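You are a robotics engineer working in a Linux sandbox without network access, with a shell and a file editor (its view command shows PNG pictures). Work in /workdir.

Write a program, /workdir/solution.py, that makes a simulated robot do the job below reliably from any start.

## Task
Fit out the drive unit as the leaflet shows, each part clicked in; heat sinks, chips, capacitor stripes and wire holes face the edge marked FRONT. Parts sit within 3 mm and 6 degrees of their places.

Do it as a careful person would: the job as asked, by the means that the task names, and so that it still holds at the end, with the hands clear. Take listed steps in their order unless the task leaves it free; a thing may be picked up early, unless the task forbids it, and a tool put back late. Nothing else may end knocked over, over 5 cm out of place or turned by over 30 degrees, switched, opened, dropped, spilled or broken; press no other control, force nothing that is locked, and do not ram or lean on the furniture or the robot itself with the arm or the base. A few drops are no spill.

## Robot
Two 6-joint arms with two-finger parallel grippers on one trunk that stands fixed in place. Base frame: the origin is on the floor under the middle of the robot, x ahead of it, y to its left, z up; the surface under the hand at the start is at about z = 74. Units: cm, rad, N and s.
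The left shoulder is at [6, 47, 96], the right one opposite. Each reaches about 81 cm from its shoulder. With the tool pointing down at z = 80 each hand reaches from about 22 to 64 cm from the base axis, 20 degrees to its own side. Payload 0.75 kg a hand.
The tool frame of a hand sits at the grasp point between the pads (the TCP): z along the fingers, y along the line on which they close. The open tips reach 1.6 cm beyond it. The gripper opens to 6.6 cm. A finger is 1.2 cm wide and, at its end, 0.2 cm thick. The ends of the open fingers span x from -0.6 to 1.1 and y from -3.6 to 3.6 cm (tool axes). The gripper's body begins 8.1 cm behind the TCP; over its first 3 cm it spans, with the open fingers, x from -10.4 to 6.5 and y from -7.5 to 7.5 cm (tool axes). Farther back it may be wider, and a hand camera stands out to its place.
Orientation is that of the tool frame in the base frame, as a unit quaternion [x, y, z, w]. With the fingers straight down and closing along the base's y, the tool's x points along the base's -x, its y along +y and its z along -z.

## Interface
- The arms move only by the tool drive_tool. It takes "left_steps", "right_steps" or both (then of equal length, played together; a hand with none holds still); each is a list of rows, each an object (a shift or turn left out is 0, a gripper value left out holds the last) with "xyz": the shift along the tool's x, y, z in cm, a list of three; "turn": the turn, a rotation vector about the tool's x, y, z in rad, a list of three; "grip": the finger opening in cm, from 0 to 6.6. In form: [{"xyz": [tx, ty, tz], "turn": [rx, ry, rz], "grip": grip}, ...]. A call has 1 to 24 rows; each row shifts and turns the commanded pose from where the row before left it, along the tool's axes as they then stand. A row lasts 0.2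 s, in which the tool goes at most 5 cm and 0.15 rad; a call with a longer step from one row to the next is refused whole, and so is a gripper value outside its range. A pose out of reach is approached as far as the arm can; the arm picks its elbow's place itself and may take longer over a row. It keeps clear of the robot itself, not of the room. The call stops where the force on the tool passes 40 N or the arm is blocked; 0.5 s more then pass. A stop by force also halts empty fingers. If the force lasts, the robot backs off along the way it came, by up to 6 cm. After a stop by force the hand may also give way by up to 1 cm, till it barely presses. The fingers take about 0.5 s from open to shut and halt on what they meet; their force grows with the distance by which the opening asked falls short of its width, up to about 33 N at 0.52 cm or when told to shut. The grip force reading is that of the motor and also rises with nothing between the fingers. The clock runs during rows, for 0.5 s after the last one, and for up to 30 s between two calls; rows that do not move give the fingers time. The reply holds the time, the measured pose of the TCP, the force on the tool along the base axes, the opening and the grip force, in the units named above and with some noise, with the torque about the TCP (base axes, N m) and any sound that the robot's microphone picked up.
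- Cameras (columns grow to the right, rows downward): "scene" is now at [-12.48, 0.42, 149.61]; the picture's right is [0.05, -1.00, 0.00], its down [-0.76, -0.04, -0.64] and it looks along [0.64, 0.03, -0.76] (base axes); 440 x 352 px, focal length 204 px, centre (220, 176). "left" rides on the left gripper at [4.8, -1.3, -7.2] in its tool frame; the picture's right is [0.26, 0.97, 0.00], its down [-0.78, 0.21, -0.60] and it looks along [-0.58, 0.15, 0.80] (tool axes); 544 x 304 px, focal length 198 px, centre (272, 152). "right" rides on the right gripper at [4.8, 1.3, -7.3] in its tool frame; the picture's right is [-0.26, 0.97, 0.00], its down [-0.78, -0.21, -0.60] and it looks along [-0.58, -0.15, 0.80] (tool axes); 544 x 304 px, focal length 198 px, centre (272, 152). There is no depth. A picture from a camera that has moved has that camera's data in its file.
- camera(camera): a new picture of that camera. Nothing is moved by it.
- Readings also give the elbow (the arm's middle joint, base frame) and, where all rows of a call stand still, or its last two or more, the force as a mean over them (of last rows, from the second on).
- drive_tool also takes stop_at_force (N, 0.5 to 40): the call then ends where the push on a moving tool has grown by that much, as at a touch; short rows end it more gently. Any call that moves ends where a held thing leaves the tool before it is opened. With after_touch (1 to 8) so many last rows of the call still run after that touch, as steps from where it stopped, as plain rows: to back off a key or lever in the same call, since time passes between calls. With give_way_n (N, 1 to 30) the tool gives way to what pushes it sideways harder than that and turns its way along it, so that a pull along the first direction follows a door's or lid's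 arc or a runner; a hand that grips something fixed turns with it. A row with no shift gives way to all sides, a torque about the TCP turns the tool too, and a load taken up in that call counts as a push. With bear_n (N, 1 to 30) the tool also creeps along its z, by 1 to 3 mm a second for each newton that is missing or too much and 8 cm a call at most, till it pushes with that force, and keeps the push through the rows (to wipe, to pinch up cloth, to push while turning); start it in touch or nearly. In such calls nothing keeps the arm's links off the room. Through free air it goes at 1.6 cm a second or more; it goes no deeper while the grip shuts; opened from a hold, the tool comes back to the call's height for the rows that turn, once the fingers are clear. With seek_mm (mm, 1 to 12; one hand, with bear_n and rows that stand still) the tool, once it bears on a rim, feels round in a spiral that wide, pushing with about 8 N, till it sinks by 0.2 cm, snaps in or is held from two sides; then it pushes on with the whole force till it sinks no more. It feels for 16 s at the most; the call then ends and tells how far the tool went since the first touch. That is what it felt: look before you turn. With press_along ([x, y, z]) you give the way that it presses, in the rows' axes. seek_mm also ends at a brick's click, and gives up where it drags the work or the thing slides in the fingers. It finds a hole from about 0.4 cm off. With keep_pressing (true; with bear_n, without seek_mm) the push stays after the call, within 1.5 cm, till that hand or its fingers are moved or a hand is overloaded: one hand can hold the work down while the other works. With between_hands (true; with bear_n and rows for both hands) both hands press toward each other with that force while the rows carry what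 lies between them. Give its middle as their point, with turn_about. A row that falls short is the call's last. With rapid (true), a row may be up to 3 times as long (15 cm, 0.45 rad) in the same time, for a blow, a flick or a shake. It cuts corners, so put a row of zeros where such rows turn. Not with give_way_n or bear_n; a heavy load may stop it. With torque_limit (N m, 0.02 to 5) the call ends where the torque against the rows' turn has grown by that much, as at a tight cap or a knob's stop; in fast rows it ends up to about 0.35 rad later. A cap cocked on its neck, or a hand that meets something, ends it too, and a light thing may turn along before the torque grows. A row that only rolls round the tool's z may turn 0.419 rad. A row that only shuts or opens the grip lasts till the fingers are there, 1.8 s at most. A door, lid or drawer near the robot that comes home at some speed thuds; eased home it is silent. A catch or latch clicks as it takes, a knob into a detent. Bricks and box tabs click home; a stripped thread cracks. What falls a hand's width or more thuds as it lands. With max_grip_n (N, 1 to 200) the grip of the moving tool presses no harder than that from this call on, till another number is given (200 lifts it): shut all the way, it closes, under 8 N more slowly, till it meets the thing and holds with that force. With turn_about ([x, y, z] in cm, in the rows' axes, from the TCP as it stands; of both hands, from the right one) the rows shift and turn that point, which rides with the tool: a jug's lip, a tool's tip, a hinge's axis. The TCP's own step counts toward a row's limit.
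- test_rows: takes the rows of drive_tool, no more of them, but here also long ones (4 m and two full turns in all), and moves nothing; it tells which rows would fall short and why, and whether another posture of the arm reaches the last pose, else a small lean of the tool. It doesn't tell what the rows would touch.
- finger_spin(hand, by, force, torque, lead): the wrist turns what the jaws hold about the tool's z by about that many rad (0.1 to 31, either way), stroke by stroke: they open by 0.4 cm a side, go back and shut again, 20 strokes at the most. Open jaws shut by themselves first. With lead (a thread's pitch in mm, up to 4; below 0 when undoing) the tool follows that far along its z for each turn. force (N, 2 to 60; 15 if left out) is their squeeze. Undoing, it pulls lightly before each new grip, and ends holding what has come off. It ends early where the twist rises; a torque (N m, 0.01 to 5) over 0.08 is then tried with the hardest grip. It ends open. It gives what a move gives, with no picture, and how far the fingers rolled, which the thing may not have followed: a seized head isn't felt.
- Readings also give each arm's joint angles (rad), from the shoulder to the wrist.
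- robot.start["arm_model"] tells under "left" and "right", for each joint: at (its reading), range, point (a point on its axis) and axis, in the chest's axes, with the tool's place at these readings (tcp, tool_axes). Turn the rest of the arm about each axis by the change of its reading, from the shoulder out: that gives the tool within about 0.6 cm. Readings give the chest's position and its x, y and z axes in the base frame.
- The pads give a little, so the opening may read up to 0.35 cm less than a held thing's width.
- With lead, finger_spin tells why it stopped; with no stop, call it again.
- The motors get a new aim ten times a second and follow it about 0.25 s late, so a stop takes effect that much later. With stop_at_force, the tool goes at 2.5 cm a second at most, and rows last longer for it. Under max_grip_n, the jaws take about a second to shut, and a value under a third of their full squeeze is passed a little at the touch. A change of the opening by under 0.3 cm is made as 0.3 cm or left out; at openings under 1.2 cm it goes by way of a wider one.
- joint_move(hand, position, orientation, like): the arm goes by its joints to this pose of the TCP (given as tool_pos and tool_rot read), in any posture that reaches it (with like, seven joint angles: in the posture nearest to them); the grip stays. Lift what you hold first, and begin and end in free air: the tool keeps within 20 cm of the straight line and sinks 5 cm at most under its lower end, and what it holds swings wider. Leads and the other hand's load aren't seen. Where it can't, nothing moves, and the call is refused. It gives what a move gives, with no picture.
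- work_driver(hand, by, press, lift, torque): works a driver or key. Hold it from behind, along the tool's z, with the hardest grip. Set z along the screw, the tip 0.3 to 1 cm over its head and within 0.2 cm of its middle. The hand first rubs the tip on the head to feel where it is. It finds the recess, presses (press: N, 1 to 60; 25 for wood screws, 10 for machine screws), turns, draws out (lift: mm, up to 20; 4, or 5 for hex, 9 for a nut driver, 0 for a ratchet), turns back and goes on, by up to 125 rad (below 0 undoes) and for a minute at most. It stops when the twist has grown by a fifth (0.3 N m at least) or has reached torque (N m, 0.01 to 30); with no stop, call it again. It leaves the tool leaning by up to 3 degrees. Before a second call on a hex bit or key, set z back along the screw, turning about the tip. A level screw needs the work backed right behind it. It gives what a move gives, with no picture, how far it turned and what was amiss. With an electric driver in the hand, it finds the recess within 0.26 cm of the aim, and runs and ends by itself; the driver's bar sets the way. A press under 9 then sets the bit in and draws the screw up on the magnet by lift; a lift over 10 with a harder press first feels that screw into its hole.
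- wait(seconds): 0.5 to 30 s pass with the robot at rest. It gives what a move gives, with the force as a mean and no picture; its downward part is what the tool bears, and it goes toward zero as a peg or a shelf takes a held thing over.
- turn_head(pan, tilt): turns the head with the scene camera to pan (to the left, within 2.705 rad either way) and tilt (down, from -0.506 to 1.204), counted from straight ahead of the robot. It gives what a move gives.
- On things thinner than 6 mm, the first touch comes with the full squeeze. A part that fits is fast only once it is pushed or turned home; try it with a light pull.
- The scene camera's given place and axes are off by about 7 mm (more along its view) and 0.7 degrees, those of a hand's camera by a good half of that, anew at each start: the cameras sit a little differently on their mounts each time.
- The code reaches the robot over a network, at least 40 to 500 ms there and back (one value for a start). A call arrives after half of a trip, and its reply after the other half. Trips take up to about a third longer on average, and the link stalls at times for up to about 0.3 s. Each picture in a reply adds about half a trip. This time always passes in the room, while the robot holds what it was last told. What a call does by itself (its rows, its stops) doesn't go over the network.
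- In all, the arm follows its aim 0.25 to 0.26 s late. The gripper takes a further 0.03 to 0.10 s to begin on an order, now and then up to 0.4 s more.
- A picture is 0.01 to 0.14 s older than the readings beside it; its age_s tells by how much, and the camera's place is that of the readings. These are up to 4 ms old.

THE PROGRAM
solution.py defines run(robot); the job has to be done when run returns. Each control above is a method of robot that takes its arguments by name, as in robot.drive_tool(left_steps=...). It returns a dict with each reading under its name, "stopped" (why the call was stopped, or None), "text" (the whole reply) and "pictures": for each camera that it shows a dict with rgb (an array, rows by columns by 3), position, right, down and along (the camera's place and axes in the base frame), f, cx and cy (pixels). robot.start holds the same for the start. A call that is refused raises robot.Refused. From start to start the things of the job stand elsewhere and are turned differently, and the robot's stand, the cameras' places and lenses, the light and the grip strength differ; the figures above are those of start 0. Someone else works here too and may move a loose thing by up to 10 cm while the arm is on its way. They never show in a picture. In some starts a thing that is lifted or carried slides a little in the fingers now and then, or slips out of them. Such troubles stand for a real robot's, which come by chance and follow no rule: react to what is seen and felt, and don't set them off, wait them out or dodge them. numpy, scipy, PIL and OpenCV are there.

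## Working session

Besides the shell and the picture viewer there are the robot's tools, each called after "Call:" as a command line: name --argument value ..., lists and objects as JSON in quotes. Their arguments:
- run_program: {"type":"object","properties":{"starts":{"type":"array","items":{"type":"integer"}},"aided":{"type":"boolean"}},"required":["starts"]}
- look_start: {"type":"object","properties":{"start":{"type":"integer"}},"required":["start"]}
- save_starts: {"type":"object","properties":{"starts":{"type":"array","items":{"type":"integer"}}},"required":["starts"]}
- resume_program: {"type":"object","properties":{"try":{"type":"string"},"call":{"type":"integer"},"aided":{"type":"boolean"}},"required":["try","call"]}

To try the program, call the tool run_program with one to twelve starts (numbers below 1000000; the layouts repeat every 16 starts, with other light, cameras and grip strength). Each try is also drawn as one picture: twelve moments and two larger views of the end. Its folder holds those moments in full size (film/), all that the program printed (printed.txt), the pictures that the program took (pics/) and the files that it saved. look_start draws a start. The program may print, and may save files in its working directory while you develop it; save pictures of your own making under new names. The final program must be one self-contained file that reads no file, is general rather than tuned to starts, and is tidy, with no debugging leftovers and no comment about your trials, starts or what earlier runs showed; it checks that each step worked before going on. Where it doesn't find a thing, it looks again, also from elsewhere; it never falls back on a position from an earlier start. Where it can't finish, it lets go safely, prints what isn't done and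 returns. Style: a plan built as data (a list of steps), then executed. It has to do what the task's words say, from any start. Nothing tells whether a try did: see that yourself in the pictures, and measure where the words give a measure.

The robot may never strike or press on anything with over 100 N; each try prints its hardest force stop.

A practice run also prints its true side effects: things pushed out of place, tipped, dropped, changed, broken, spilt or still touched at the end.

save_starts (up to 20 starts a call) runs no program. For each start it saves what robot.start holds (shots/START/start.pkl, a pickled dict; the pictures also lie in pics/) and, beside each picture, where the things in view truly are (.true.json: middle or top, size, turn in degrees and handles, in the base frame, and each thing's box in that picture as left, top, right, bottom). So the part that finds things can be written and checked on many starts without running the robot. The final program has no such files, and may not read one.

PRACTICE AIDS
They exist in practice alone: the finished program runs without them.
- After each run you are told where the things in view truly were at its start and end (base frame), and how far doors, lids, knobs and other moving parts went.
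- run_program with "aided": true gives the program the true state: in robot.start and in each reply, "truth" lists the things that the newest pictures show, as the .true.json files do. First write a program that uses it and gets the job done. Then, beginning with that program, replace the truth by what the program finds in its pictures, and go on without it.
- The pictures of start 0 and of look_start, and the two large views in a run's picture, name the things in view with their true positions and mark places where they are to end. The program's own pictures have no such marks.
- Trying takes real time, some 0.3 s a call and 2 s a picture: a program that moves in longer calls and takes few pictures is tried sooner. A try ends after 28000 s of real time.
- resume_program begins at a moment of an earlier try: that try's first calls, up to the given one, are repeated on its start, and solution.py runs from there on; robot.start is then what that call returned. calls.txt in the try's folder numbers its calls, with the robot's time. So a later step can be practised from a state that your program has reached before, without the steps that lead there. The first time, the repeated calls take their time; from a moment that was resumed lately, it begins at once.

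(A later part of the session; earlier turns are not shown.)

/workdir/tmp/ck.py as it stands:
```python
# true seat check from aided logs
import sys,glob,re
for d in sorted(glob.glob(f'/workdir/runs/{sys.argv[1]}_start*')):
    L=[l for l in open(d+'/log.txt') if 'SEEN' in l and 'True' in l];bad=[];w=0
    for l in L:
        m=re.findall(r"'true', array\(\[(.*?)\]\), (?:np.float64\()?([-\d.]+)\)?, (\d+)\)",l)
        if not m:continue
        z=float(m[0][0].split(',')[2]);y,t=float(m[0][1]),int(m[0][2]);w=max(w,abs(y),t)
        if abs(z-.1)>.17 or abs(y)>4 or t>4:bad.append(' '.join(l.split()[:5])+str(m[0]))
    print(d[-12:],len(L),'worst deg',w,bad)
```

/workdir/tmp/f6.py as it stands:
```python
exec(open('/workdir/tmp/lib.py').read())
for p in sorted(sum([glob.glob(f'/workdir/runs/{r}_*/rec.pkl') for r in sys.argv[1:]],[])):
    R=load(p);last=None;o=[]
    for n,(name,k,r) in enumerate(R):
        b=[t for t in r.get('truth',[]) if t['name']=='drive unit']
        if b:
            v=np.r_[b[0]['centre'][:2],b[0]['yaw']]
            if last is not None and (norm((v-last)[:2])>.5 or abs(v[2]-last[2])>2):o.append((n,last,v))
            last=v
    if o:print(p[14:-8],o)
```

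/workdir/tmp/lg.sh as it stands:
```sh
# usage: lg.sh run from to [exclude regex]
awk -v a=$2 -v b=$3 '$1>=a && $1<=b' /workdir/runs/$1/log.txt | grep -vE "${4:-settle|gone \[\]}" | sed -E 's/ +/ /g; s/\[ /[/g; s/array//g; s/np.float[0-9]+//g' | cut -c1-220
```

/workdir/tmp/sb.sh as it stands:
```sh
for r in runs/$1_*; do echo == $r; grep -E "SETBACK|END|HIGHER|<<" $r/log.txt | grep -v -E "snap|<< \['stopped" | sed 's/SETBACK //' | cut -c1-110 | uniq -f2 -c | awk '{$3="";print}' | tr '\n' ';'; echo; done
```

Call:
run_program --starts '[112,113,114,115,116,117,118,119,120,121,122,123]' --aided true

```text
start 112: the program ran to its end; ended at 1215 s after 842 calls; force stops 0; side effects: none; picture: runs/029_start112/film.png
truly, at the start (base frame, cm): drive unit middle [45.5, -5.2, 76.0], turned 83.0 degrees; power card middle [47.5, 32.0, 77.0], turned -90.0 degrees; power card middle [47.5, 25.0, 77.0], turned -90.0 degrees; power card middle [47.5, 18.0, 77.0], turned -90.0 degrees; control card middle [42.0, 22.0, 77.0], turned -90.0 degrees; relay middle [20.1, 22.7, 75.8], turned 56.0 degrees; relay middle [60.1, 22.6, 75.8], turned -44.0 degrees; relay middle [46.0, 44.2, 75.8], turned 81.0 degrees; capacitor middle [43.2, -25.4, 76.0], turned 152.0 degrees; capacitor middle [31.8, -43.5, 76.0], turned 93.0 degrees; choke middle [39.8, -44.5, 75.2], turned 73.0 degrees; choke middle [47.1, -43.6, 75.2], turned 61.0 degrees; blue fuse middle [24.3, 34.8, 74.4], turned -80.0 degrees; red fuse middle [38.7, 35.4, 75.7], turned 0.0 degrees; yellow fuse middle [60.5, 38.0, 74.4], turned -38.0 degrees; three-way terminal block middle [30.9, -14.5, 75.3], turned -171.0 degrees
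truly, at the end (base frame, cm): drive unit middle [45.5, -5.2, 76.0], turned 83.0 degrees; power card middle [38.7, -7.8, 79.3], turned 84.0 degrees; power card middle [38.0, -14.5, 79.2], turned 84.0 degrees; power card middle [39.5, -1.3, 79.3], turned 83.0 degrees; control card middle [39.9, 5.6, 79.3], turned 83.0 degrees; relay middle [43.4, -6.4, 78.4], turned 84.0 degrees; relay middle [42.9, -11.2, 78.4], turned -97.0 degrees; relay middle [42.3, -15.9, 78.4], turned 83.0 degrees; capacitor middle [43.9, -0.5, 78.7], turned 84.0 degrees; capacitor middle [44.5, 5.3, 78.7], turned 85.0 degrees; choke middle [48.6, -1.0, 77.9], turned -7.0 degrees; choke middle [49.3, 4.7, 77.9], turned -97.0 degrees; blue fuse middle [47.0, -16.5, 78.3], turned 84.0 degrees; red fuse middle [47.5, -11.7, 78.3], turned 84.0 degrees; yellow fuse middle [48.1, -6.9, 78.3], turned -97.0 degrees; three-way terminal block middle [51.7, -16.8, 78.0], turned 83.0 degrees
All parts are clicked in.

start 113: the program ran to its end; ended at 1062 s after 781 calls; force stops 0; side effects: none; picture: runs/029_start113/film.png
truly, at the start (base frame, cm): drive unit middle [43.0, -2.7, 76.0], turned 3.0 degrees; power card middle [47.5, 32.0, 77.0], turned -90.0 degrees; power card middle [47.5, 25.0, 77.0], turned -90.0 degrees; power card middle [47.5, 18.0, 77.0], turned -90.0 degrees; control card middle [42.0, 22.0, 77.0], turned -90.0 degrees; relay middle [57.1, 20.9, 75.8], turned 76.0 degrees; relay middle [24.1, -2.4, 75.8], turned -76.0 degrees; relay middle [60.4, 16.2, 75.8], turned -83.0 degrees; capacitor middle [54.9, -20.5, 76.0], turned -159.0 degrees; capacitor middle [54.9, -30.5, 76.0], turned 100.0 degrees; choke middle [27.9, -17.0, 75.2], turned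 44.0 degrees; choke middle [27.6, -33.1, 75.2], turned 169.0 degrees; blue fuse middle [53.2, 15.5, 74.4], turned 99.0 degrees; red fuse middle [24.0, 42.8, 74.4], turned -87.0 degrees; yellow fuse middle [40.5, 12.5, 74.5], turned 2.0 degrees; three-way terminal block middle [32.7, -32.1, 75.3], turned -137.0 degrees
truly, at the end (base frame, cm): drive unit middle [42.9, -2.7, 76.0], turned 3.0 degrees; power card middle [39.2, 3.6, 79.2], turned 2.0 degrees; power card middle [32.6, 3.3, 79.3], turned 2.0 degrees; power card middle [45.8, 3.9, 79.2], turned 3.0 degrees; relay middle [31.9, -1.3, 78.4], turned 3.0 degrees; relay middle [36.7, -1.0, 78.5], turned -177.0 degrees; relay middle [41.5, -0.8, 78.5], turned -177.0 degrees; capacitor middle [53.1, 0.0, 78.7], turned 3.0 degrees; capacitor middle [47.3, -0.3, 78.7], turned 3.0 degrees; choke middle [47.6, -5.1, 77.9], turned -87.0 degrees; choke middle [53.4, -4.8, 77.9], turned -86.0 degrees; blue fuse middle [32.1, -6.0, 78.3], turned 3.0 degrees; red fuse middle [36.9, -5.7, 78.3], turned 4.0 degrees; yellow fuse middle [41.7, -5.5, 78.3], turned 3.0 degrees; three-way terminal block middle [32.5, -10.6, 78.0], turned 4.0 degrees; five-way terminal block middle [39.3, -10.3, 78.0], turned 2.0 degrees
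All parts are clicked in.

start 114: the program ran to its end; ended at 1268 s after 804 calls; force stops 0; side effects: none; picture: runs/029_start114/film.png
truly, at the start (base frame, cm): drive unit middle [49.0, -5.0, 76.0], turned -90.0 degrees; power card middle [57.5, 32.0, 77.0], turned -90.0 degrees; power card middle [57.5, 25.0, 77.0], turned -90.0 degrees; power card middle [57.5, 18.0, 77.0], turned -90.0 degrees; control card middle [52.0, 22.0, 77.0], turned -90.0 degrees; relay middle [71.4, 17.4, 75.8], turned 91.0 degrees; relay middle [76.5, 28.6, 75.8], turned -70.0 degrees; relay middle [35.8, 14.5, 74.9], turned -175.0 degrees; capacitor middle [59.3, -22.5, 76.0], turned -161.0 degrees; capacitor middle [49.0, -23.9, 76.0], turned -56.0 degrees; choke middle [48.0, -38.2, 75.2], turned -149.0 degrees; choke middle [58.4, -36.5, 75.2], turned -146.0 degrees; blue fuse middle [31.8, 30.7, 74.4], turned 59.0 degrees; yellow fuse middle [48.3, 43.0, 74.4], turned -34.0 degrees; three-way terminal block middle [64.0, -19.4, 75.3], turned -162.0 degrees; five-way terminal block middle [32.3, -22.0, 75.3], turned -13.0 degrees
truly, at the end (base frame, cm): drive unit middle [49.0, -5.0, 76.0], turned -90.0 degrees; power card middle [55.6, -1.6, 79.3], turned -89.0 degrees; power card middle [55.6, 5.0, 79.3], turned -89.0 degrees; power card middle [55.6, -8.2, 79.3], turned -91.0 degrees; control card middle [55.9, -15.1, 79.3], turned -90.0 degrees; relay middle [51.0, 1.2, 78.4], turned 89.0 degrees; relay middle [51.1, -3.6, 78.5], turned -91.0 degrees; relay middle [51.0, 6.0, 78.5], turned -89.0 degrees; capacitor middle [51.2, -9.5, 78.7], turned -89.0 degrees; capacitor middle [51.3, -15.3, 78.7], turned -90.0 degrees; choke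 middle [46.4, -9.5, 77.9], turned 90.0 degrees; choke middle [46.5, -15.3, 77.9], turned 0.0 degrees; blue fuse middle [46.3, 6.0, 78.3], turned 89.0 degrees; red fuse middle [46.3, 1.2, 78.3], turned 90.0 degrees; yellow fuse middle [46.4, -3.6, 78.3], turned 89.0 degrees; five-way terminal block middle [41.6, -1.0, 78.0], turned -90.0 degrees
All parts are clicked in.

start 115: the program ran to its end; ended at 1209 s after 808 calls; force stops 0; side effects: none; picture: runs/029_start115/film.png
truly, at the start (base frame, cm): drive unit middle [48.0, 2.0, 76.0], turned -4.0 degrees; power card middle [57.5, 32.0, 77.0], turned -90.0 degrees; power card middle [57.5, 25.0, 77.0], turned -90.0 degrees; power card middle [57.5, 18.0, 77.0], turned -90.0 degrees; control card middle [52.0, 22.0, 77.0], turned -90.0 degrees; relay middle [67.4, 38.7, 75.8], turned -154.0 degrees; relay middle [55.6, 38.8, 74.9], turned 141.0 degrees; relay middle [48.8, -12.2, 75.8], turned 28.0 degrees; capacitor middle [48.5, -21.7, 76.0], turned -79.0 degrees; capacitor middle [64.8, -28.2, 76.0], turned -121.0 degrees; choke middle [38.2, -33.0, 75.2], turned -49.0 degrees; choke middle [48.5, -35.3, 75.2], turned 28.0 degrees; blue fuse middle [32.0, 21.7, 74.4], turned 124.0 degrees; red fuse middle [62.4, 20.5, 74.4], turned -142.0 degrees; yellow fuse middle [74.9, 31.4, 74.4], turned -31.0 degrees; three-way terminal block middle [54.0, -18.1, 75.3], turned 42.0 degrees
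truly, at the end (base frame, cm): drive unit middle [44.5, 2.0, 76.0], turned -3.0 degrees; power card middle [34.9, 9.1, 79.3], turned -3.0 degrees; power card middle [41.5, 8.7, 79.2], turned -3.0 degrees; power card middle [48.1, 8.4, 79.3], turned -3.0 degrees; relay middle [38.4, 4.4, 78.5], turned 177.0 degrees; relay middle [43.2, 4.1, 78.4], turned -3.0 degrees; relay middle [33.6, 4.6, 78.4], turned -3.0 degrees; capacitor middle [49.1, 4.0, 78.7], turned -2.0 degrees; capacitor middle [54.9, 3.7, 78.7], turned -4.0 degrees; choke middle [48.9, -0.8, 77.9], turned 87.0 degrees; choke middle [54.7, -1.1, 77.9], turned 177.0 degrees; blue fuse middle [33.4, -0.1, 78.3], turned -4.0 degrees; red fuse middle [38.2, -0.3, 78.3], turned -2.0 degrees; yellow fuse middle [43.0, -0.6, 78.3], turned -4.0 degrees; three-way terminal block middle [33.4, -4.8, 78.0], turned -3.0 degrees; five-way terminal block middle [40.1, -5.1, 78.0], turned -3.0 degrees
All parts are clicked in.

start 116: the program ran to its end; ended at 1277 s after 824 calls; force stops 0; side effects: none; picture: runs/029_start116/film.png
truly, at the start (base frame, cm): drive unit middle [47.6, -7.6, 76.0], turned -87.0 degrees; power card middle [57.5, 32.0, 77.0], turned -90.0 degrees; power card middle [57.5, 25.0, 77.0], turned -90.0 degrees; power card middle [57.5, 18.0, 77.0], turned -90.0 degrees; control card middle [52.0, 22.0, 77.0], turned -90.0 degrees; relay middle [33.4, 18.2, 75.8], turned 2.0 degrees; relay middle [45.9, 44.1, 75.8], turned 42.0 degrees; relay middle [65.0, 22.3, 75.8], turned -167.0 degrees; capacitor middle [51.8, -30.8, 76.0], turned 36.0 degrees; capacitor middle [57.2, -27.1, 76.0], turned -85.0 degrees; choke middle [62.2, -12.8, 75.2], turned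 -85.0 degrees; choke middle [61.9, -44.2, 75.2], turned 144.0 degrees; blue fuse middle [32.2, -1.6, 74.4], turned 109.0 degrees; red fuse middle [54.7, 11.7, 74.7], turned 65.0 degrees; three-way terminal block middle [71.6, -27.9, 75.3], turned -156.0 degrees; five-way terminal block middle [40.6, -34.4, 75.3], turned -46.0 degrees
truly, at the end (base frame, cm): drive unit middle [47.6, -7.6, 76.0], turned -87.0 degrees; power card middle [54.0, -3.9, 79.3], turned -87.0 degrees; power card middle [54.2, -10.6, 79.3], turned -88.0 degrees; power card middle [53.7, 2.7, 79.2], turned -87.0 degrees; control card middle [54.9, -17.4, 79.3], turned -88.0 degrees; relay middle [49.1, 3.5, 78.4], turned -87.0 degrees; relay middle [49.3, -1.3, 78.4], turned 91.0 degrees; relay middle [49.5, -6.1, 78.4], turned -87.0 degrees; capacitor middle [50.0, -12.0, 78.7], turned -88.0 degrees; capacitor middle [50.3, -17.8, 78.7], turned -88.0 degrees; choke middle [45.5, -18.0, 77.9], turned -177.0 degrees; choke middle [45.2, -12.2, 77.9], turned 2.0 degrees; blue fuse middle [44.4, 3.3, 78.4], turned 93.0 degrees; red fuse middle [44.6, -1.6, 78.3], turned -87.0 degrees; yellow fuse middle [44.8, -6.4, 78.3], turned -87.0 degrees; three-way terminal block middle [39.7, 2.8, 78.0], turned -88.0 degrees
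All parts are clicked in.

start 117: the program ran to its end; ended at 1341 s after 937 calls; force stops 0; side effects: none; picture: runs/029_start117/film.png
truly, at the start (base frame, cm): drive unit middle [45.3, -4.8, 76.0], turned -90.0 degrees; power card middle [52.5, 32.0, 77.0], turned -90.0 degrees; power card middle [52.5, 25.0, 77.0], turned -90.0 degrees; power card middle [52.5, 18.0, 77.0], turned -90.0 degrees; control card middle [47.0, 22.0, 77.0], turned -90.0 degrees; relay middle [60.1, 12.5, 75.8], turned 99.0 degrees; relay middle [60.9, -8.3, 75.8], turned 100.0 degrees; relay middle [37.8, 11.4, 75.4], turned 1.0 degrees; capacitor middle [49.3, -25.3, 76.0], turned -153.0 degrees; capacitor middle [44.7, -44.5, 76.0], turned -95.0 degrees; choke middle [27.2, -6.1, 75.2], turned -158.0 degrees; choke middle [41.7, -27.4, 75.2], turned 94.0 degrees; blue fuse middle [58.8, 22.5, 74.4], turned -7.0 degrees; red fuse middle [49.1, 44.2, 74.4], turned -48.0 degrees; yellow fuse middle [66.4, 26.5, 74.4], turned -20.0 degrees; three-way terminal block middle [53.3, -32.8, 75.3], turned 142.0 degrees
truly, at the end (base frame, cm): drive unit middle [45.3, -4.7, 76.0], turned -90.0 degrees; power card middle [51.8, -8.0, 79.3], turned -91.0 degrees; power card middle [51.8, -1.4, 79.3], turned -90.0 degrees; power card middle [51.8, 5.2, 79.2], turned -90.0 degrees; control card middle [52.1, -14.9, 79.3], turned -91.0 degrees; relay middle [47.4, 6.2, 78.4], turned 88.0 degrees; relay middle [47.3, 1.5, 78.5], turned 90.0 degrees; relay middle [47.3, -3.3, 78.5], turned 89.0 degrees; capacitor middle [47.5, -9.3, 78.7], turned -90.0 degrees; capacitor middle [47.4, -15.1, 78.7], turned -90.0 degrees; choke middle [42.6, -15.0, 77.9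], turned 179.0 degrees; choke middle [42.7, -9.2, 77.9], turned 0.0 degrees; blue fuse middle [42.7, 6.3, 78.3], turned -90.0 degrees; red fuse middle [42.6, 1.5, 78.3], turned 88.0 degrees; yellow fuse middle [42.6, -3.3, 78.3], turned 90.0 degrees; three-way terminal block middle [38.0, 6.1, 78.0], turned -90.0 degrees
All parts are clicked in.

start 118: the program ran to its end; ended at 1786 s after 1068 calls; force stops 0; side effects: none; picture: runs/029_start118/film.png
truly, at the start (base frame, cm): drive unit middle [50.8, -2.8, 76.0], turned -165.0 degrees; power card middle [57.5, 32.0, 77.0], turned -90.0 degrees; power card middle [57.5, 25.0, 77.0], turned -90.0 degrees; power card middle [57.5, 18.0, 77.0], turned -90.0 degrees; control card middle [52.0, 22.0, 77.0], turned -90.0 degrees; relay middle [36.3, 33.9, 75.8], turned -149.0 degrees; relay middle [62.0, 33.9, 75.8], turned -131.0 degrees; relay middle [51.3, 38.9, 74.9], turned -107.0 degrees; capacitor middle [56.2, -30.4, 76.0], turned -76.0 degrees; capacitor middle [48.0, -38.3, 76.0], turned -96.0 degrees; choke middle [38.1, -21.2, 75.2], turned 52.0 degrees; choke middle [71.7, -31.2, 75.2], turned -82.0 degrees; blue fuse middle [29.0, 19.6, 74.4], turned -156.0 degrees; red fuse middle [71.4, 25.2, 74.4], turned 84.0 degrees; yellow fuse middle [66.3, 16.1, 74.4], turned -75.0 degrees; three-way terminal block middle [40.0, -27.6, 75.3], turned -131.0 degrees
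truly, at the end (base frame, cm): drive unit middle [47.9, -1.4, 76.0], turned -166.0 degrees; power card middle [59.2, -5.3, 79.3], turned -165.0 degrees; power card middle [52.8, -6.9, 79.3], turned -165.0 degrees; power card middle [46.3, -8.5, 79.3], turned -165.0 degrees; control card middle [39.8, -10.5, 79.3], turned -166.0 degrees; relay middle [54.4, -1.9, 78.4], turned 15.0 degrees; relay middle [59.1, -0.7, 78.4], turned -165.0 degrees; relay middle [49.8, -3.0, 78.5], turned 14.0 degrees; capacitor middle [38.5, -6.1, 78.7], turned -166.0 degrees; capacitor middle [44.1, -4.7, 78.7], turned -165.0 degrees; choke middle [42.9, 0.0, 77.9], turned -77.0 degrees; choke middle [37.3, -1.4, 77.9], turned 14.0 degrees; red fuse middle [53.3, 2.7, 78.3], turned -166.0 degrees; yellow fuse middle [48.6, 1.6, 78.3], turned 15.0 degrees; three-way terminal block middle [56.6, 8.4, 78.0], turned -166.0 degrees; five-way terminal block middle [50.0, 6.7, 78.0], turned -166.0 degrees
All parts are clicked in.

start 119: the program ran to its end; ended at 972 s after 685 calls; force stops 0; side effects: none; picture: runs/029_start119/film.png
truly, at the start (base frame, cm): drive unit middle [29.7, -4.5, 76.0], turned -89.0 degrees; power card middle [42.5, 32.0, 77.0], turned -90.0 degrees; power card middle [42.5, 25.0, 77.0], turned -90.0 degrees; power card middle [42.5, 18.0, 77.0], turned -90.0 degrees; control card middle [37.0, 22.0, 77.0], turned -90.0 degrees; relay middle [57.8, 29.5, 75.8], turned 146.0 degrees; relay middle [51.9, 13.2, 75.8], turned -78.0 degrees; relay middle [34.2, 38.9, 74.9], turned 112.0 degrees; capacitor middle [37.3, -22.8, 76.0], turned 173.0 degrees; capacitor middle [40.2, -34.1, 76.0], turned 142.0 degrees; choke middle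 [46.1, -30.4, 75.2], turned 112.0 degrees; choke middle [46.5, -4.6, 75.2], turned 63.0 degrees; blue fuse middle [36.4, 45.4, 74.4], turned 102.0 degrees; red fuse middle [50.0, 25.3, 74.4], turned -114.0 degrees; yellow fuse middle [28.2, 12.9, 74.8], turned -83.0 degrees; three-way terminal block middle [43.0, -23.5, 75.3], turned 179.0 degrees
truly, at the end (base frame, cm): drive unit middle [29.7, -4.5, 76.0], turned -89.0 degrees; power card middle [36.3, -7.5, 79.2], turned -88.0 degrees; power card middle [36.2, -1.0, 79.3], turned -89.0 degrees; power card middle [36.1, 5.7, 79.2], turned -89.0 degrees; control card middle [36.8, -14.4, 79.2], turned -88.0 degrees; relay middle [31.5, 6.6, 78.4], turned -89.0 degrees; relay middle [31.6, 1.8, 78.4], turned 91.0 degrees; relay middle [31.7, -3.0, 78.4], turned -90.0 degrees; capacitor middle [32.1, -14.7, 78.7], turned -88.0 degrees; capacitor middle [32.0, -8.9, 78.7], turned -88.0 degrees; choke middle [27.2, -9.0, 77.9], turned 1.0 degrees; choke middle [27.3, -14.8, 77.9], turned 2.0 degrees; blue fuse middle [26.8, 6.5, 78.3], turned -90.0 degrees; red fuse middle [26.9, 1.7, 78.3], turned 91.0 degrees; yellow fuse middle [27.0, -3.1, 78.3], turned 91.0 degrees; three-way terminal block middle [22.1, 6.2, 78.0], turned -89.0 degrees
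All parts are clicked in.

start 120: the program ran to its end; ended at 1382 s after 980 calls; force stops 0; side effects: none; picture: runs/029_start120/film.png
truly, at the start (base frame, cm): drive unit middle [48.4, -9.9, 76.0], turned 2.0 degrees; power card middle [52.5, 32.0, 77.0], turned -90.0 degrees; power card middle [52.5, 25.0, 77.0], turned -90.0 degrees; power card middle [52.5, 18.0, 77.0], turned -90.0 degrees; control card middle [47.0, 22.0, 77.0], turned -90.0 degrees; relay middle [60.1, 9.2, 75.8], turned 55.0 degrees; relay middle [67.5, 31.7, 75.8], turned -20.0 degrees; relay middle [60.0, 14.9, 75.8], turned -163.0 degrees; capacitor middle [52.1, -29.0, 76.0], turned -139.0 degrees; capacitor middle [44.4, -32.5, 76.0], turned -93.0 degrees; choke middle [40.2, -24.3, 75.2], turned 55.0 degrees; choke middle [67.5, -33.8, 75.2], turned 156.0 degrees; blue fuse middle [42.2, 6.2, 74.4], turned -161.0 degrees; red fuse middle [26.4, 16.0, 74.4], turned -142.0 degrees; yellow fuse middle [50.7, 6.0, 74.4], turned -71.0 degrees; three-way terminal block middle [26.1, -9.2, 75.3], turned 123.0 degrees
truly, at the end (base frame, cm): drive unit middle [48.3, -9.9, 76.0], turned 2.0 degrees; power card middle [44.7, -3.6, 79.2], turned 2.0 degrees; power card middle [51.3, -3.4, 79.3], turned 1.0 degrees; power card middle [38.2, -3.8, 79.2], turned 2.0 degrees; relay middle [42.1, -8.1, 78.5], turned 2.0 degrees; relay middle [46.9, -8.0, 78.4], turned -180.0 degrees; relay middle [37.3, -8.2, 78.5], turned -178.0 degrees; capacitor middle [52.8, -7.6, 78.7], turned 2.0 degrees; capacitor middle [58.6, -7.5, 78.7], turned 2.0 degrees; choke middle [52.9, -12.4, 77.9], turned -178.0 degrees; choke middle [58.7, -12.3, 77.9], turned -178.0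 degrees; red fuse middle [42.2, -12.8, 78.3], turned 1.0 degrees; yellow fuse middle [47.0, -12.7, 78.3], turned 1.0 degrees; three-way terminal block middle [37.7, -17.6, 78.0], turned 1.0 degrees; five-way terminal block middle [44.5, -17.4, 78.0], turned 1.0 degrees; four-way terminal block middle [57.5, -17.1, 78.0], turned 2.0 degrees
All parts are clicked in.

start 121: the program ran to its end; ended at 1275 s after 795 calls; force stops 0; side effects: none; picture: runs/029_start121/film.png
truly, at the start (base frame, cm): drive unit middle [54.0, 0.5, 76.0], turned -89.0 degrees; power card middle [52.5, 37.0, 77.0], turned -90.0 degrees; power card middle [52.5, 30.0, 77.0], turned -90.0 degrees; power card middle [52.5, 23.0, 77.0], turned -90.0 degrees; control card middle [47.0, 27.0, 77.0], turned -90.0 degrees; relay middle [68.8, 39.5, 75.8], turned 172.0 degrees; relay middle [35.8, 11.7, 75.8], turned -173.0 degrees; relay middle [43.6, 18.2, 76.2], turned 102.0 degrees; capacitor middle [34.3, -12.7, 76.0], turned -45.0 degrees; capacitor middle [56.7, -18.6, 76.0], turned -69.0 degrees; choke middle [57.4, -23.4, 75.2], turned 2.0 degrees; choke middle [26.9, -3.5, 75.2], turned -1.0 degrees; blue fuse middle [26.9, 10.2, 74.4], turned 130.0 degrees; red fuse middle [57.1, 24.9, 75.6], turned 0.0 degrees; yellow fuse middle [34.8, 2.4, 74.4], turned 129.0 degrees; three-way terminal block middle [29.9, -39.0, 75.3], turned -114.0 degrees
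truly, at the end (base frame, cm): drive unit middle [50.6, 0.2, 76.0], turned -87.0 degrees; power card middle [57.0, 3.8, 79.2], turned -87.0 degrees; power card middle [57.3, -2.8, 79.3], turned -88.0 degrees; power card middle [56.6, 10.4, 79.2], turned -87.0 degrees; control card middle [57.9, -9.6, 79.3], turned -88.0 degrees; relay middle [52.6, 1.6, 78.4], turned 93.0 degrees; relay middle [52.3, 6.4, 78.5], turned -87.0 degrees; relay middle [52.1, 11.2, 78.4], turned -88.0 degrees; capacitor middle [53.0, -4.2, 78.7], turned -87.0 degrees; capacitor middle [53.3, -10.0, 78.7], turned -88.0 degrees; choke middle [48.5, -10.2, 77.9], turned -87.0 degrees; choke middle [48.2, -4.5, 77.9], turned -178.0 degrees; blue fuse middle [47.4, 11.0, 78.3], turned 91.0 degrees; red fuse middle [47.6, 6.2, 78.3], turned -87.0 degrees; yellow fuse middle [47.9, 1.4, 78.3], turned 93.0 degrees; three-way terminal block middle [42.7, 10.6, 78.0], turned -88.0 degrees
All parts are clicked in.

start 122: the program ran to its end; ended at 1196 s after 789 calls; force stops 0; side effects: none; picture: runs/029_start122/film.png
truly, at the start (base frame, cm): drive unit middle [43.3, -4.8, 76.0], turned -108.0 degrees; power card middle [57.5, 32.0, 77.0], turned -90.0 degrees; power card middle [57.5, 25.0, 77.0], turned -90.0 degrees; power card middle [57.5, 18.0, 77.0], turned -90.0 degrees; control card middle [52.0, 22.0, 77.0], turned -90.0 degrees; relay middle [34.5, 42.4, 75.8], turned 84.0 degrees; relay middle [64.5, 23.6, 75.8], turned 78.0 degrees; relay middle [61.0, 8.8, 75.8], turned -180.0 degrees; capacitor middle [67.3, -22.7, 76.0], turned 110.0 degrees; capacitor middle [45.4, -36.4, 76.0], turned 76.0 degrees; choke middle [59.8, -26.7, 75.2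], turned 56.0 degrees; choke middle [67.7, -31.1, 75.2], turned 43.0 degrees; blue fuse middle [30.1, 32.3, 74.4], turned -130.0 degrees; red fuse middle [32.3, 15.5, 74.4], turned -52.0 degrees; yellow fuse middle [65.4, 31.8, 74.4], turned 157.0 degrees; three-way terminal block middle [67.3, -15.2, 75.3], turned -180.0 degrees
truly, at the end (base frame, cm): drive unit middle [43.3, -4.8, 76.0], turned -107.0 degrees; power card middle [52.4, 2.9, 79.2], turned -107.0 degrees; power card middle [50.5, -3.5, 79.2], turned -108.0 degrees; power card middle [48.5, -9.8, 79.2], turned -108.0 degrees; control card middle [46.8, -16.5, 79.2], turned -108.0 degrees; relay middle [48.5, 5.1, 78.5], turned -107.0 degrees; relay middle [45.6, -4.1, 78.4], turned 73.0 degrees; capacitor middle [42.3, -15.3, 78.7], turned -108.0 degrees; capacitor middle [44.1, -9.8, 78.7], turned -108.0 degrees; choke middle [39.5, -8.3, 77.9], turned -17.0 degrees; choke middle [37.7, -13.8, 77.9], turned -17.0 degrees; yellow fuse middle [41.2, -2.7, 78.3], turned 73.0 degrees; five-way terminal block middle [37.5, 1.2, 78.0], turned -107.0 degrees; four-way terminal block middle [33.6, -11.2, 78.0], turned -107.0 degrees
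All parts are clicked in.

start 123: the program ran to its end; ended at 1072 s after 768 calls; force stops 0; side effects: none; picture: runs/029_start123/film.png
truly, at the start (base frame, cm): drive unit middle [46.2, -0.5, 76.0], turned 37.0 degrees; power card middle [52.5, 37.0, 77.0], turned -90.0 degrees; power card middle [52.5, 30.0, 77.0], turned -90.0 degrees; power card middle [52.5, 23.0, 77.0], turned -90.0 degrees; control card middle [47.0, 27.0, 77.0], turned -90.0 degrees; relay middle [58.3, 19.7, 75.8], turned -65.0 degrees; relay middle [62.9, 35.9, 75.8], turned 117.0 degrees; relay middle [25.6, 29.5, 75.8], turned 29.0 degrees; capacitor middle [42.4, -23.3, 76.0], turned 176.0 degrees; capacitor middle [49.8, -29.2, 76.0], turned -156.0 degrees; choke middle [53.8, -22.0, 75.2], turned -72.0 degrees; choke middle [36.2, -20.9, 75.2], turned 47.0 degrees; blue fuse middle [36.1, 50.9, 74.4], turned 146.0 degrees; red fuse middle [56.8, 28.6, 74.4], turned 90.0 degrees; yellow fuse middle [55.4, 47.3, 74.4], turned -32.0 degrees; three-way terminal block middle [31.2, -32.0, 75.3], turned -121.0 degrees
truly, at the end (base frame, cm): drive unit middle [39.5, 0.1, 76.0], turned 37.0 degrees; power card middle [32.9, 3.3, 79.3], turned 36.0 degrees; power card middle [38.2, 7.2, 79.3], turned 36.0 degrees; power card middle [27.6, -0.6, 79.2], turned 37.0 degrees; control card middle [43.5, 11.7, 79.2], turned 36.0 degrees; relay middle [37.2, 0.9, 78.5], turned 38.0 degrees; relay middle [33.4, -2.0, 78.5], turned -143.0 degrees; relay middle [29.5, -4.9, 78.5], turned 37.0 degrees; capacitor middle [41.8, 4.6, 78.7], turned 38.0 degrees; capacitor middle [46.5, 8.1, 78.7], turned 36.0 degrees; choke middle [49.3, 4.2, 77.9], turned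 37.0 degrees; choke middle [44.7, 0.7, 77.9], turned -53.0 degrees; blue fuse middle [32.3, -8.6, 78.3], turned 37.0 degrees; red fuse middle [36.1, -5.8, 78.3], turned -143.0 degrees; yellow fuse middle [40.0, -2.9, 78.4], turned -143.0 degrees; three-way terminal block middle [35.3, -12.3, 78.0], turned 36.0 degrees
All parts are clicked in.
```

```bash
cd /workdir; sh tmp/sb.sh 029; python3 tmp/ck.py 029 | cut -c1-200 | tail -30; python3 tmp/f6.py 029 | cut -c1-200
```

```text
== runs/029_start112
1 176  the control card may have slid;1 842  END [] cpu 90.17;
== runs/029_start113
1 156  the control card may have slid;1 386  the capacitor did not click in;1 781  END [] cpu 77.65;
== runs/029_start114
1 232  HIGHER 0.0 -1.54;1 804  END [] cpu 87.52;
== runs/029_start115
1 379  the capacitor did not click in;1 451  the choke may have slid;1 808  END [] cpu 99.9;
== runs/029_start116
1 237  HIGHER 0.0 -1.5;1 540  the blue fuse may have slid;1 824  END [] cpu 91.92;
== runs/029_start117
1 242  HIGHER 0.0 -1.61;3 266  the control card did not click in;1 878  the 2-way terminal block may have slid;1 937  END [] cpu 137.45;
== runs/029_start118
1 212  the power card did not click in;1 794  the red fuse did not click in;1 1009  the 2-way terminal block may have slid;1 1068  END [] cpu 138.99;
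== runs/029_start119
1 516  the fingers missed the yellow fuse;1 685  END [] cpu 92.54;
== runs/029_start120
1 130  the power card may have slid;1 223  HIGHER 0.0 1.4;1 257  the control card did not click in;1 271  the left hand missed the control card;1 606  the capacitor did not click in;1 980  END [] cpu 105.09;
== runs/029_start121
1 233  HIGHER 0.0 -1.9;1 253  the control card did not click in;1 678  no hand gets at the 5-way terminal block;1 733  the 2-way terminal block may have slid;1 795  END [] cpu 81.53;
== runs/029_start122
1 207  HIGHER 0.0 -1.58;1 789  END [] cpu 96.0;
== runs/029_start123
1 90  the power card may have slid;1 362  the capacitor did not click in;1 768  END [] cpu 82.74;
029_start112 18 worst deg 3 []
029_start113 18 worst deg 3 []
029_start114 18 worst deg 2.0 []
029_start115 18 worst deg 3 []
029_start116 18 worst deg 2.0 []
029_start117 18 worst deg 2 []
029_start118 18 worst deg 4 []
029_start119 18 worst deg 2 []
029_start120 18 worst deg 3 []
029_start121 18 worst deg 3.0 []
029_start122 18 worst deg 3 []
029_start123 18 worst deg 2 []
029_start115 [(53, array([47.9,  2. , -4. ]), array([46.8,  2.4, -4. ])), (54, array([46.8,  2.4, -4. ]), array([45.7,  2.3, -4. ])), (55, array([45.7,  2.3, -4. ]), array([45. ,  2.2, -3. ])), (56, a
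029_start118 [(56, array([  50.8,   -2.8, -165. ]), array([  50.3,   -3.2, -166. ])), (57, array([  50.3,   -3.2, -166. ]), array([  49.3,   -3.7, -166. ])), (58, array([  49.3,   -3.7, -166. ]), arra
029_start121 [(57, array([ 54. ,   0.5, -90. ]), array([ 53.5,   0.9, -89. ])), (58, array([ 53.5,   0.9, -89. ]), array([ 52.9,   1. , -89. ])), (59, array([ 52.9,   1. , -89. ]), array([ 52.2,   1. 
029_start123 [(9, array([46.2, -0.5, 37. ]), array([39.5,  0.2, 37. ]))]
```

```bash
cd /workdir && X='settle|gone \[\]|press|hold|cost|board|tray'; sh tmp/lg.sh 029_start117 205 400 "$X" | cut -c1-190; echo; sh tmp/lg.sh 029_start120 200 330 "$X" | cut -c1-190; echo; sh tmp/lg.sh 029_start121 215 290 "$X" | cut -c1-190
```

```text
205 307 shut 0.42 0.51 [0.03 -0.02 -0.08 0.3 0.39 0.03]
208 311 move 1 5.15 971
208 311 meeting 0.97 [31.59 11.52 83.05]
213 323 offered 0.67 [0.87 0.31 -0.46 1.62 -0.33 -0.5 ]
216 325 offered 0.59 [0.15 -0. -0.14 0.04 -0.21 -0.37]
222 332 shut 0.42 0.51 [-0.1 -0.06 0.06 -0.66 0.21 -0.25]
226 337 move 0 1.19 0
233 353 over [0.04 0.03 1.82 0.25 -0.17 0.21]
242 362 SEEN control card False [-0.06 0.05 1.06 0.02 0.31 -0.55] lean 37.22 [('true', ([-1.1, -0.5, 1. ]), -1.0, 4)]
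242 362 HIGHER 0.0 -1.61
264 384 SEEN control card False [0.59 0.29 -0.13 -0.7 0.66 -1.66] lean 37.3 [('true', ([-0.5, -0.2, 0.5]), -1.0, 15)]
266 387 SETBACK the control card did not click in
270 392 INSPECTED [-1.17 -0.3 1. -5.08 8.51 1.87]
270 392 move 0 2.99 0
275 404 over [-0.01 0.07 1.74 -0.46 -0.12 -0.14]
299 427 SEEN control card False [0.09 0.07 0.62 -0.19 0. -0.55] lean 29.55 [('true', ([-0.2, -0.4, 0.5]), -1.0, 12)]
301 431 SETBACK the control card did not click in
305 436 INSPECTED [0. -0.02 0.27 -0.59 2.41 0.81]
305 436 move 1 4.53 0
310 448 over [0.03 -0.05 1.7 -0.1 -0.04 0. ]
317 454 SEEN control card False [-0.72 -0.18 1.44 0.26 0.49 -0.22] lean 28.95 [('true', ([-0.9, -0.8, 1. ]), -1.0, 3)]
319 458 SETBACK the control card did not click in
323 463 INSPECTED [0.21 -0.33 -0.1 -3.99 -3.72 -0.35]
323 463 move 1 5.91 0
328 475 over [0.08 -0.03 1.69 -0.01 -0.23 -0.49]
342 489 << ['heard: snap']
344 490 SEEN control card True [0.23 0.04 0.41 -0.04 -0.47 -0.72] lean 32.58 [('true', ([0.2, -0.4, 0.1]), -1.0, 2)]
346 494 STEP Step(part='relay', x=-11.0, y=2.2) cpu 50.89
346 494 plan 0 1.85 pick 0.65 skew 0.0 left close[-1. 0. 0.] along[0. -0.38 -0.92] tip[0. -0.2 2. ]
349 503 wanted ('relay', 0.8, 3.7, ([0.14, 0.61, 0.18, -0.27, -1.08, -0.28]), 1)
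354 509 shut 1.68 1.8 [-0.07 0.06 -0.07 -0.13 0.07 -0.35]
357 513 move 0 1.17 1
364 521 over [0.01 -0.02 2.01 0.35 -0.73 -1.03]
378 535 << ['heard: snap']
380 536 SEEN relay True [0.06 -0.02 0. 0.51 -1.27 -1.55] lean 22.21 [('true', ([0.1, -0.1, 0. ]), -2.0, 1)]
382 539 STEP Step(part='relay', x=-6.2, y=2.2) cpu 52.14
382 539 plan 0 3.06 pick 1.22 skew 0.0 right close[-1. 0. 0.] along[0. -0.38 -0.92] tip[0. -0.2 2. ]
387 552 wanted ('relay', 0.89, 3.5, ([-0.91, -0.65, 0.15, 0.35, -0.36, -1.37]), 1)
387 552 plan 1 6.97 pick 5.02 skew 9.0 right close[-1. 0. 0.] along[0. -0.38 -0.92] tip[0. -0.2 2. ]
387 552 scant 0 3.02 pick 3.02 skew 0.0 ('right', 'close[-1. 0. 0.] along[0. -0.44 -0.9 ] tip[0. -0.1 2.8]')
389 555 wanted ('relay', 0.88, 3.5, ([-0.05, 0.07, 0.07, 0.53, 1.3 , -0.17]), 1)
396 564 shut 1.68 1.8 [0.03 -0.07 0.09 -0.35 0.15 0.15]
400 568 move 0 1.74 1

201 309 shut 0.42 0.51 [-0.05 0.01 -0.01 -0.14 0.09 -0.08]
205 315 move 0 1.99 0
211 323 over [-0.03 -0.04 1.5 0.57 -0.06 1.14]
223 334 SEEN control card False [0.08 0.18 0.79 0.99 -0.32 1.65] lean 40.66 [('true', ([0.35, -0.26, 0.9 ]), 1.0, 4)]
223 334 HIGHER 0.0 1.4
254 364 SEEN control card False [0.01 0.01 0.58 0.92 -0.32 1.5 ] lean 40.65 [('true', ([0.05, -0.35, 0.5 ]), 1.0, 10)]
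257 369 SETBACK the control card did not click in
261 374 INSPECTED [0.17 -0.05 0.04 0.12 -5.13 -0.58]
261 374 move 2 12.07 1006
261 374 meeting 0.97 [30.47 14.18 84.42]
265 388 offered 0.65 [-0.02 -0.16 -0.31 -1.89 0.19 -0.43]
267 390 offered 0.69 [0.06 0.01 -0.24 -0.17 -0.08 0.26]
269 397 shut 0.86 0.51 [-0.01 -0.08 0.11 -0.06 -0.18 0.04]
271 400 SETBACK the left hand missed the control card
271 400 move 2 12.65 505
271 400 meeting 1.3 [30.79 -4.99 90.68]
276 415 offered 0.61 [0.52 0.13 -0.1 -0.37 -1.74 -0.46]
278 417 offered 0.54 [0.04 -0.03 0.02 0.37 -1.03 0.39]
284 423 shut 6.11 6.13 [0.11 0.02 -0.02 -1.11 0.01 -0.52]
288 431 move 1 6.56 207
288 431 meeting 1.23 [42.29 7.57 90.57]
292 439 offered 0.62 [-0.09 -0.07 -0.21 -0.03 -0.69 1.29]
294 441 offered 0.58 [0.01 0.01 -0.07 0.09 -0.42 0.21]
296 444 shut 0.44 0.51 [-0.04 0.02 0.11 0.24 0.04 0.12]
300 451 move 2 11.7 1119
300 451 meeting 1.65 [34.84 12.12 92.78]
305 466 offered 0.73 [0.09 -0.06 0.04 -0.53 -0.03 0.14]
307 468 offered 0.69 [0.07 -0.04 -0.08 0.47 0.15 0.57]
309 471 shut 0.42 0.51 [-0.06 -0.03 0. -0.21 0.17 -0.07]
313 479 move 1 6.14 882
313 479 meeting 1.44 [46.77 6.42 92.16]
317 488 offered 0.86 [0.02 -0.12 -0.02 -1.84 -0.17 1. ]
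319 490 offered 0.81 [-0.03 -0.03 -0.02 -0.26 -0.02 -0.3 ]
321 493 shut 0.42 0.51 [0.03 0.05 0.05 -0.04 -0.23 -0.06]
325 500 move 2 10.59 1016
325 500 meeting 1.27 [28.69 -4.07 90.89]
330 509 offered 0.78 [-0.13 0.24 0.03 -0.05 0.34 -0.36]

219 374 over [0.01 0.01 1.9 0.38 -0.1 0.12]
233 389 SEEN control card False [0.37 -0.02 0.38 -0.94 -0.73 -0.62] lean 37.48 [('true', ([0.17, -0.33, 0.5 ]), -1.0, 10)]
233 389 HIGHER 0.0 -1.9
250 409 SEEN control card False [0.23 0. 0.35 -1.12 0.49 -0.81] lean 38.49 [('true', ([0.07, -0.32, 0.5 ]), -2.0, 10)]
253 415 SETBACK the control card did not click in
257 420 INSPECTED [-0.62 -0.03 0.19 -0.89 9.7 -0.77]
257 420 move 1 4.0 0
263 433 over [0.03 -0.06 1.57 -0.36 -0.12 0.13]
274 446 << ['heard: snap']
276 447 SEEN control card True [-0.07 -0.1 0.15 -0.8 -0.13 -0.35] lean 26.86 [('true', ([0.07, -0.42, 0.1 ]), -1.0, 2)]
278 451 STEP Step(part='relay', x=-11.0, y=2.2) cpu 32.53
278 451 plan 0 0.25 pick 0.07 skew 0.0 left close[1. 0. 0.] along[0. 0.13 -0.99] tip[0. 0.1 2. ]
281 458 wanted ('relay', 0.85, 4.3, ([-0.01, 0. , 0.11, 0.28, -0.03, -0.05]), 1)
288 468 shut 1.69 1.8 [0.21 0.06 0.15 0.18 -0.41 -0.26]
```

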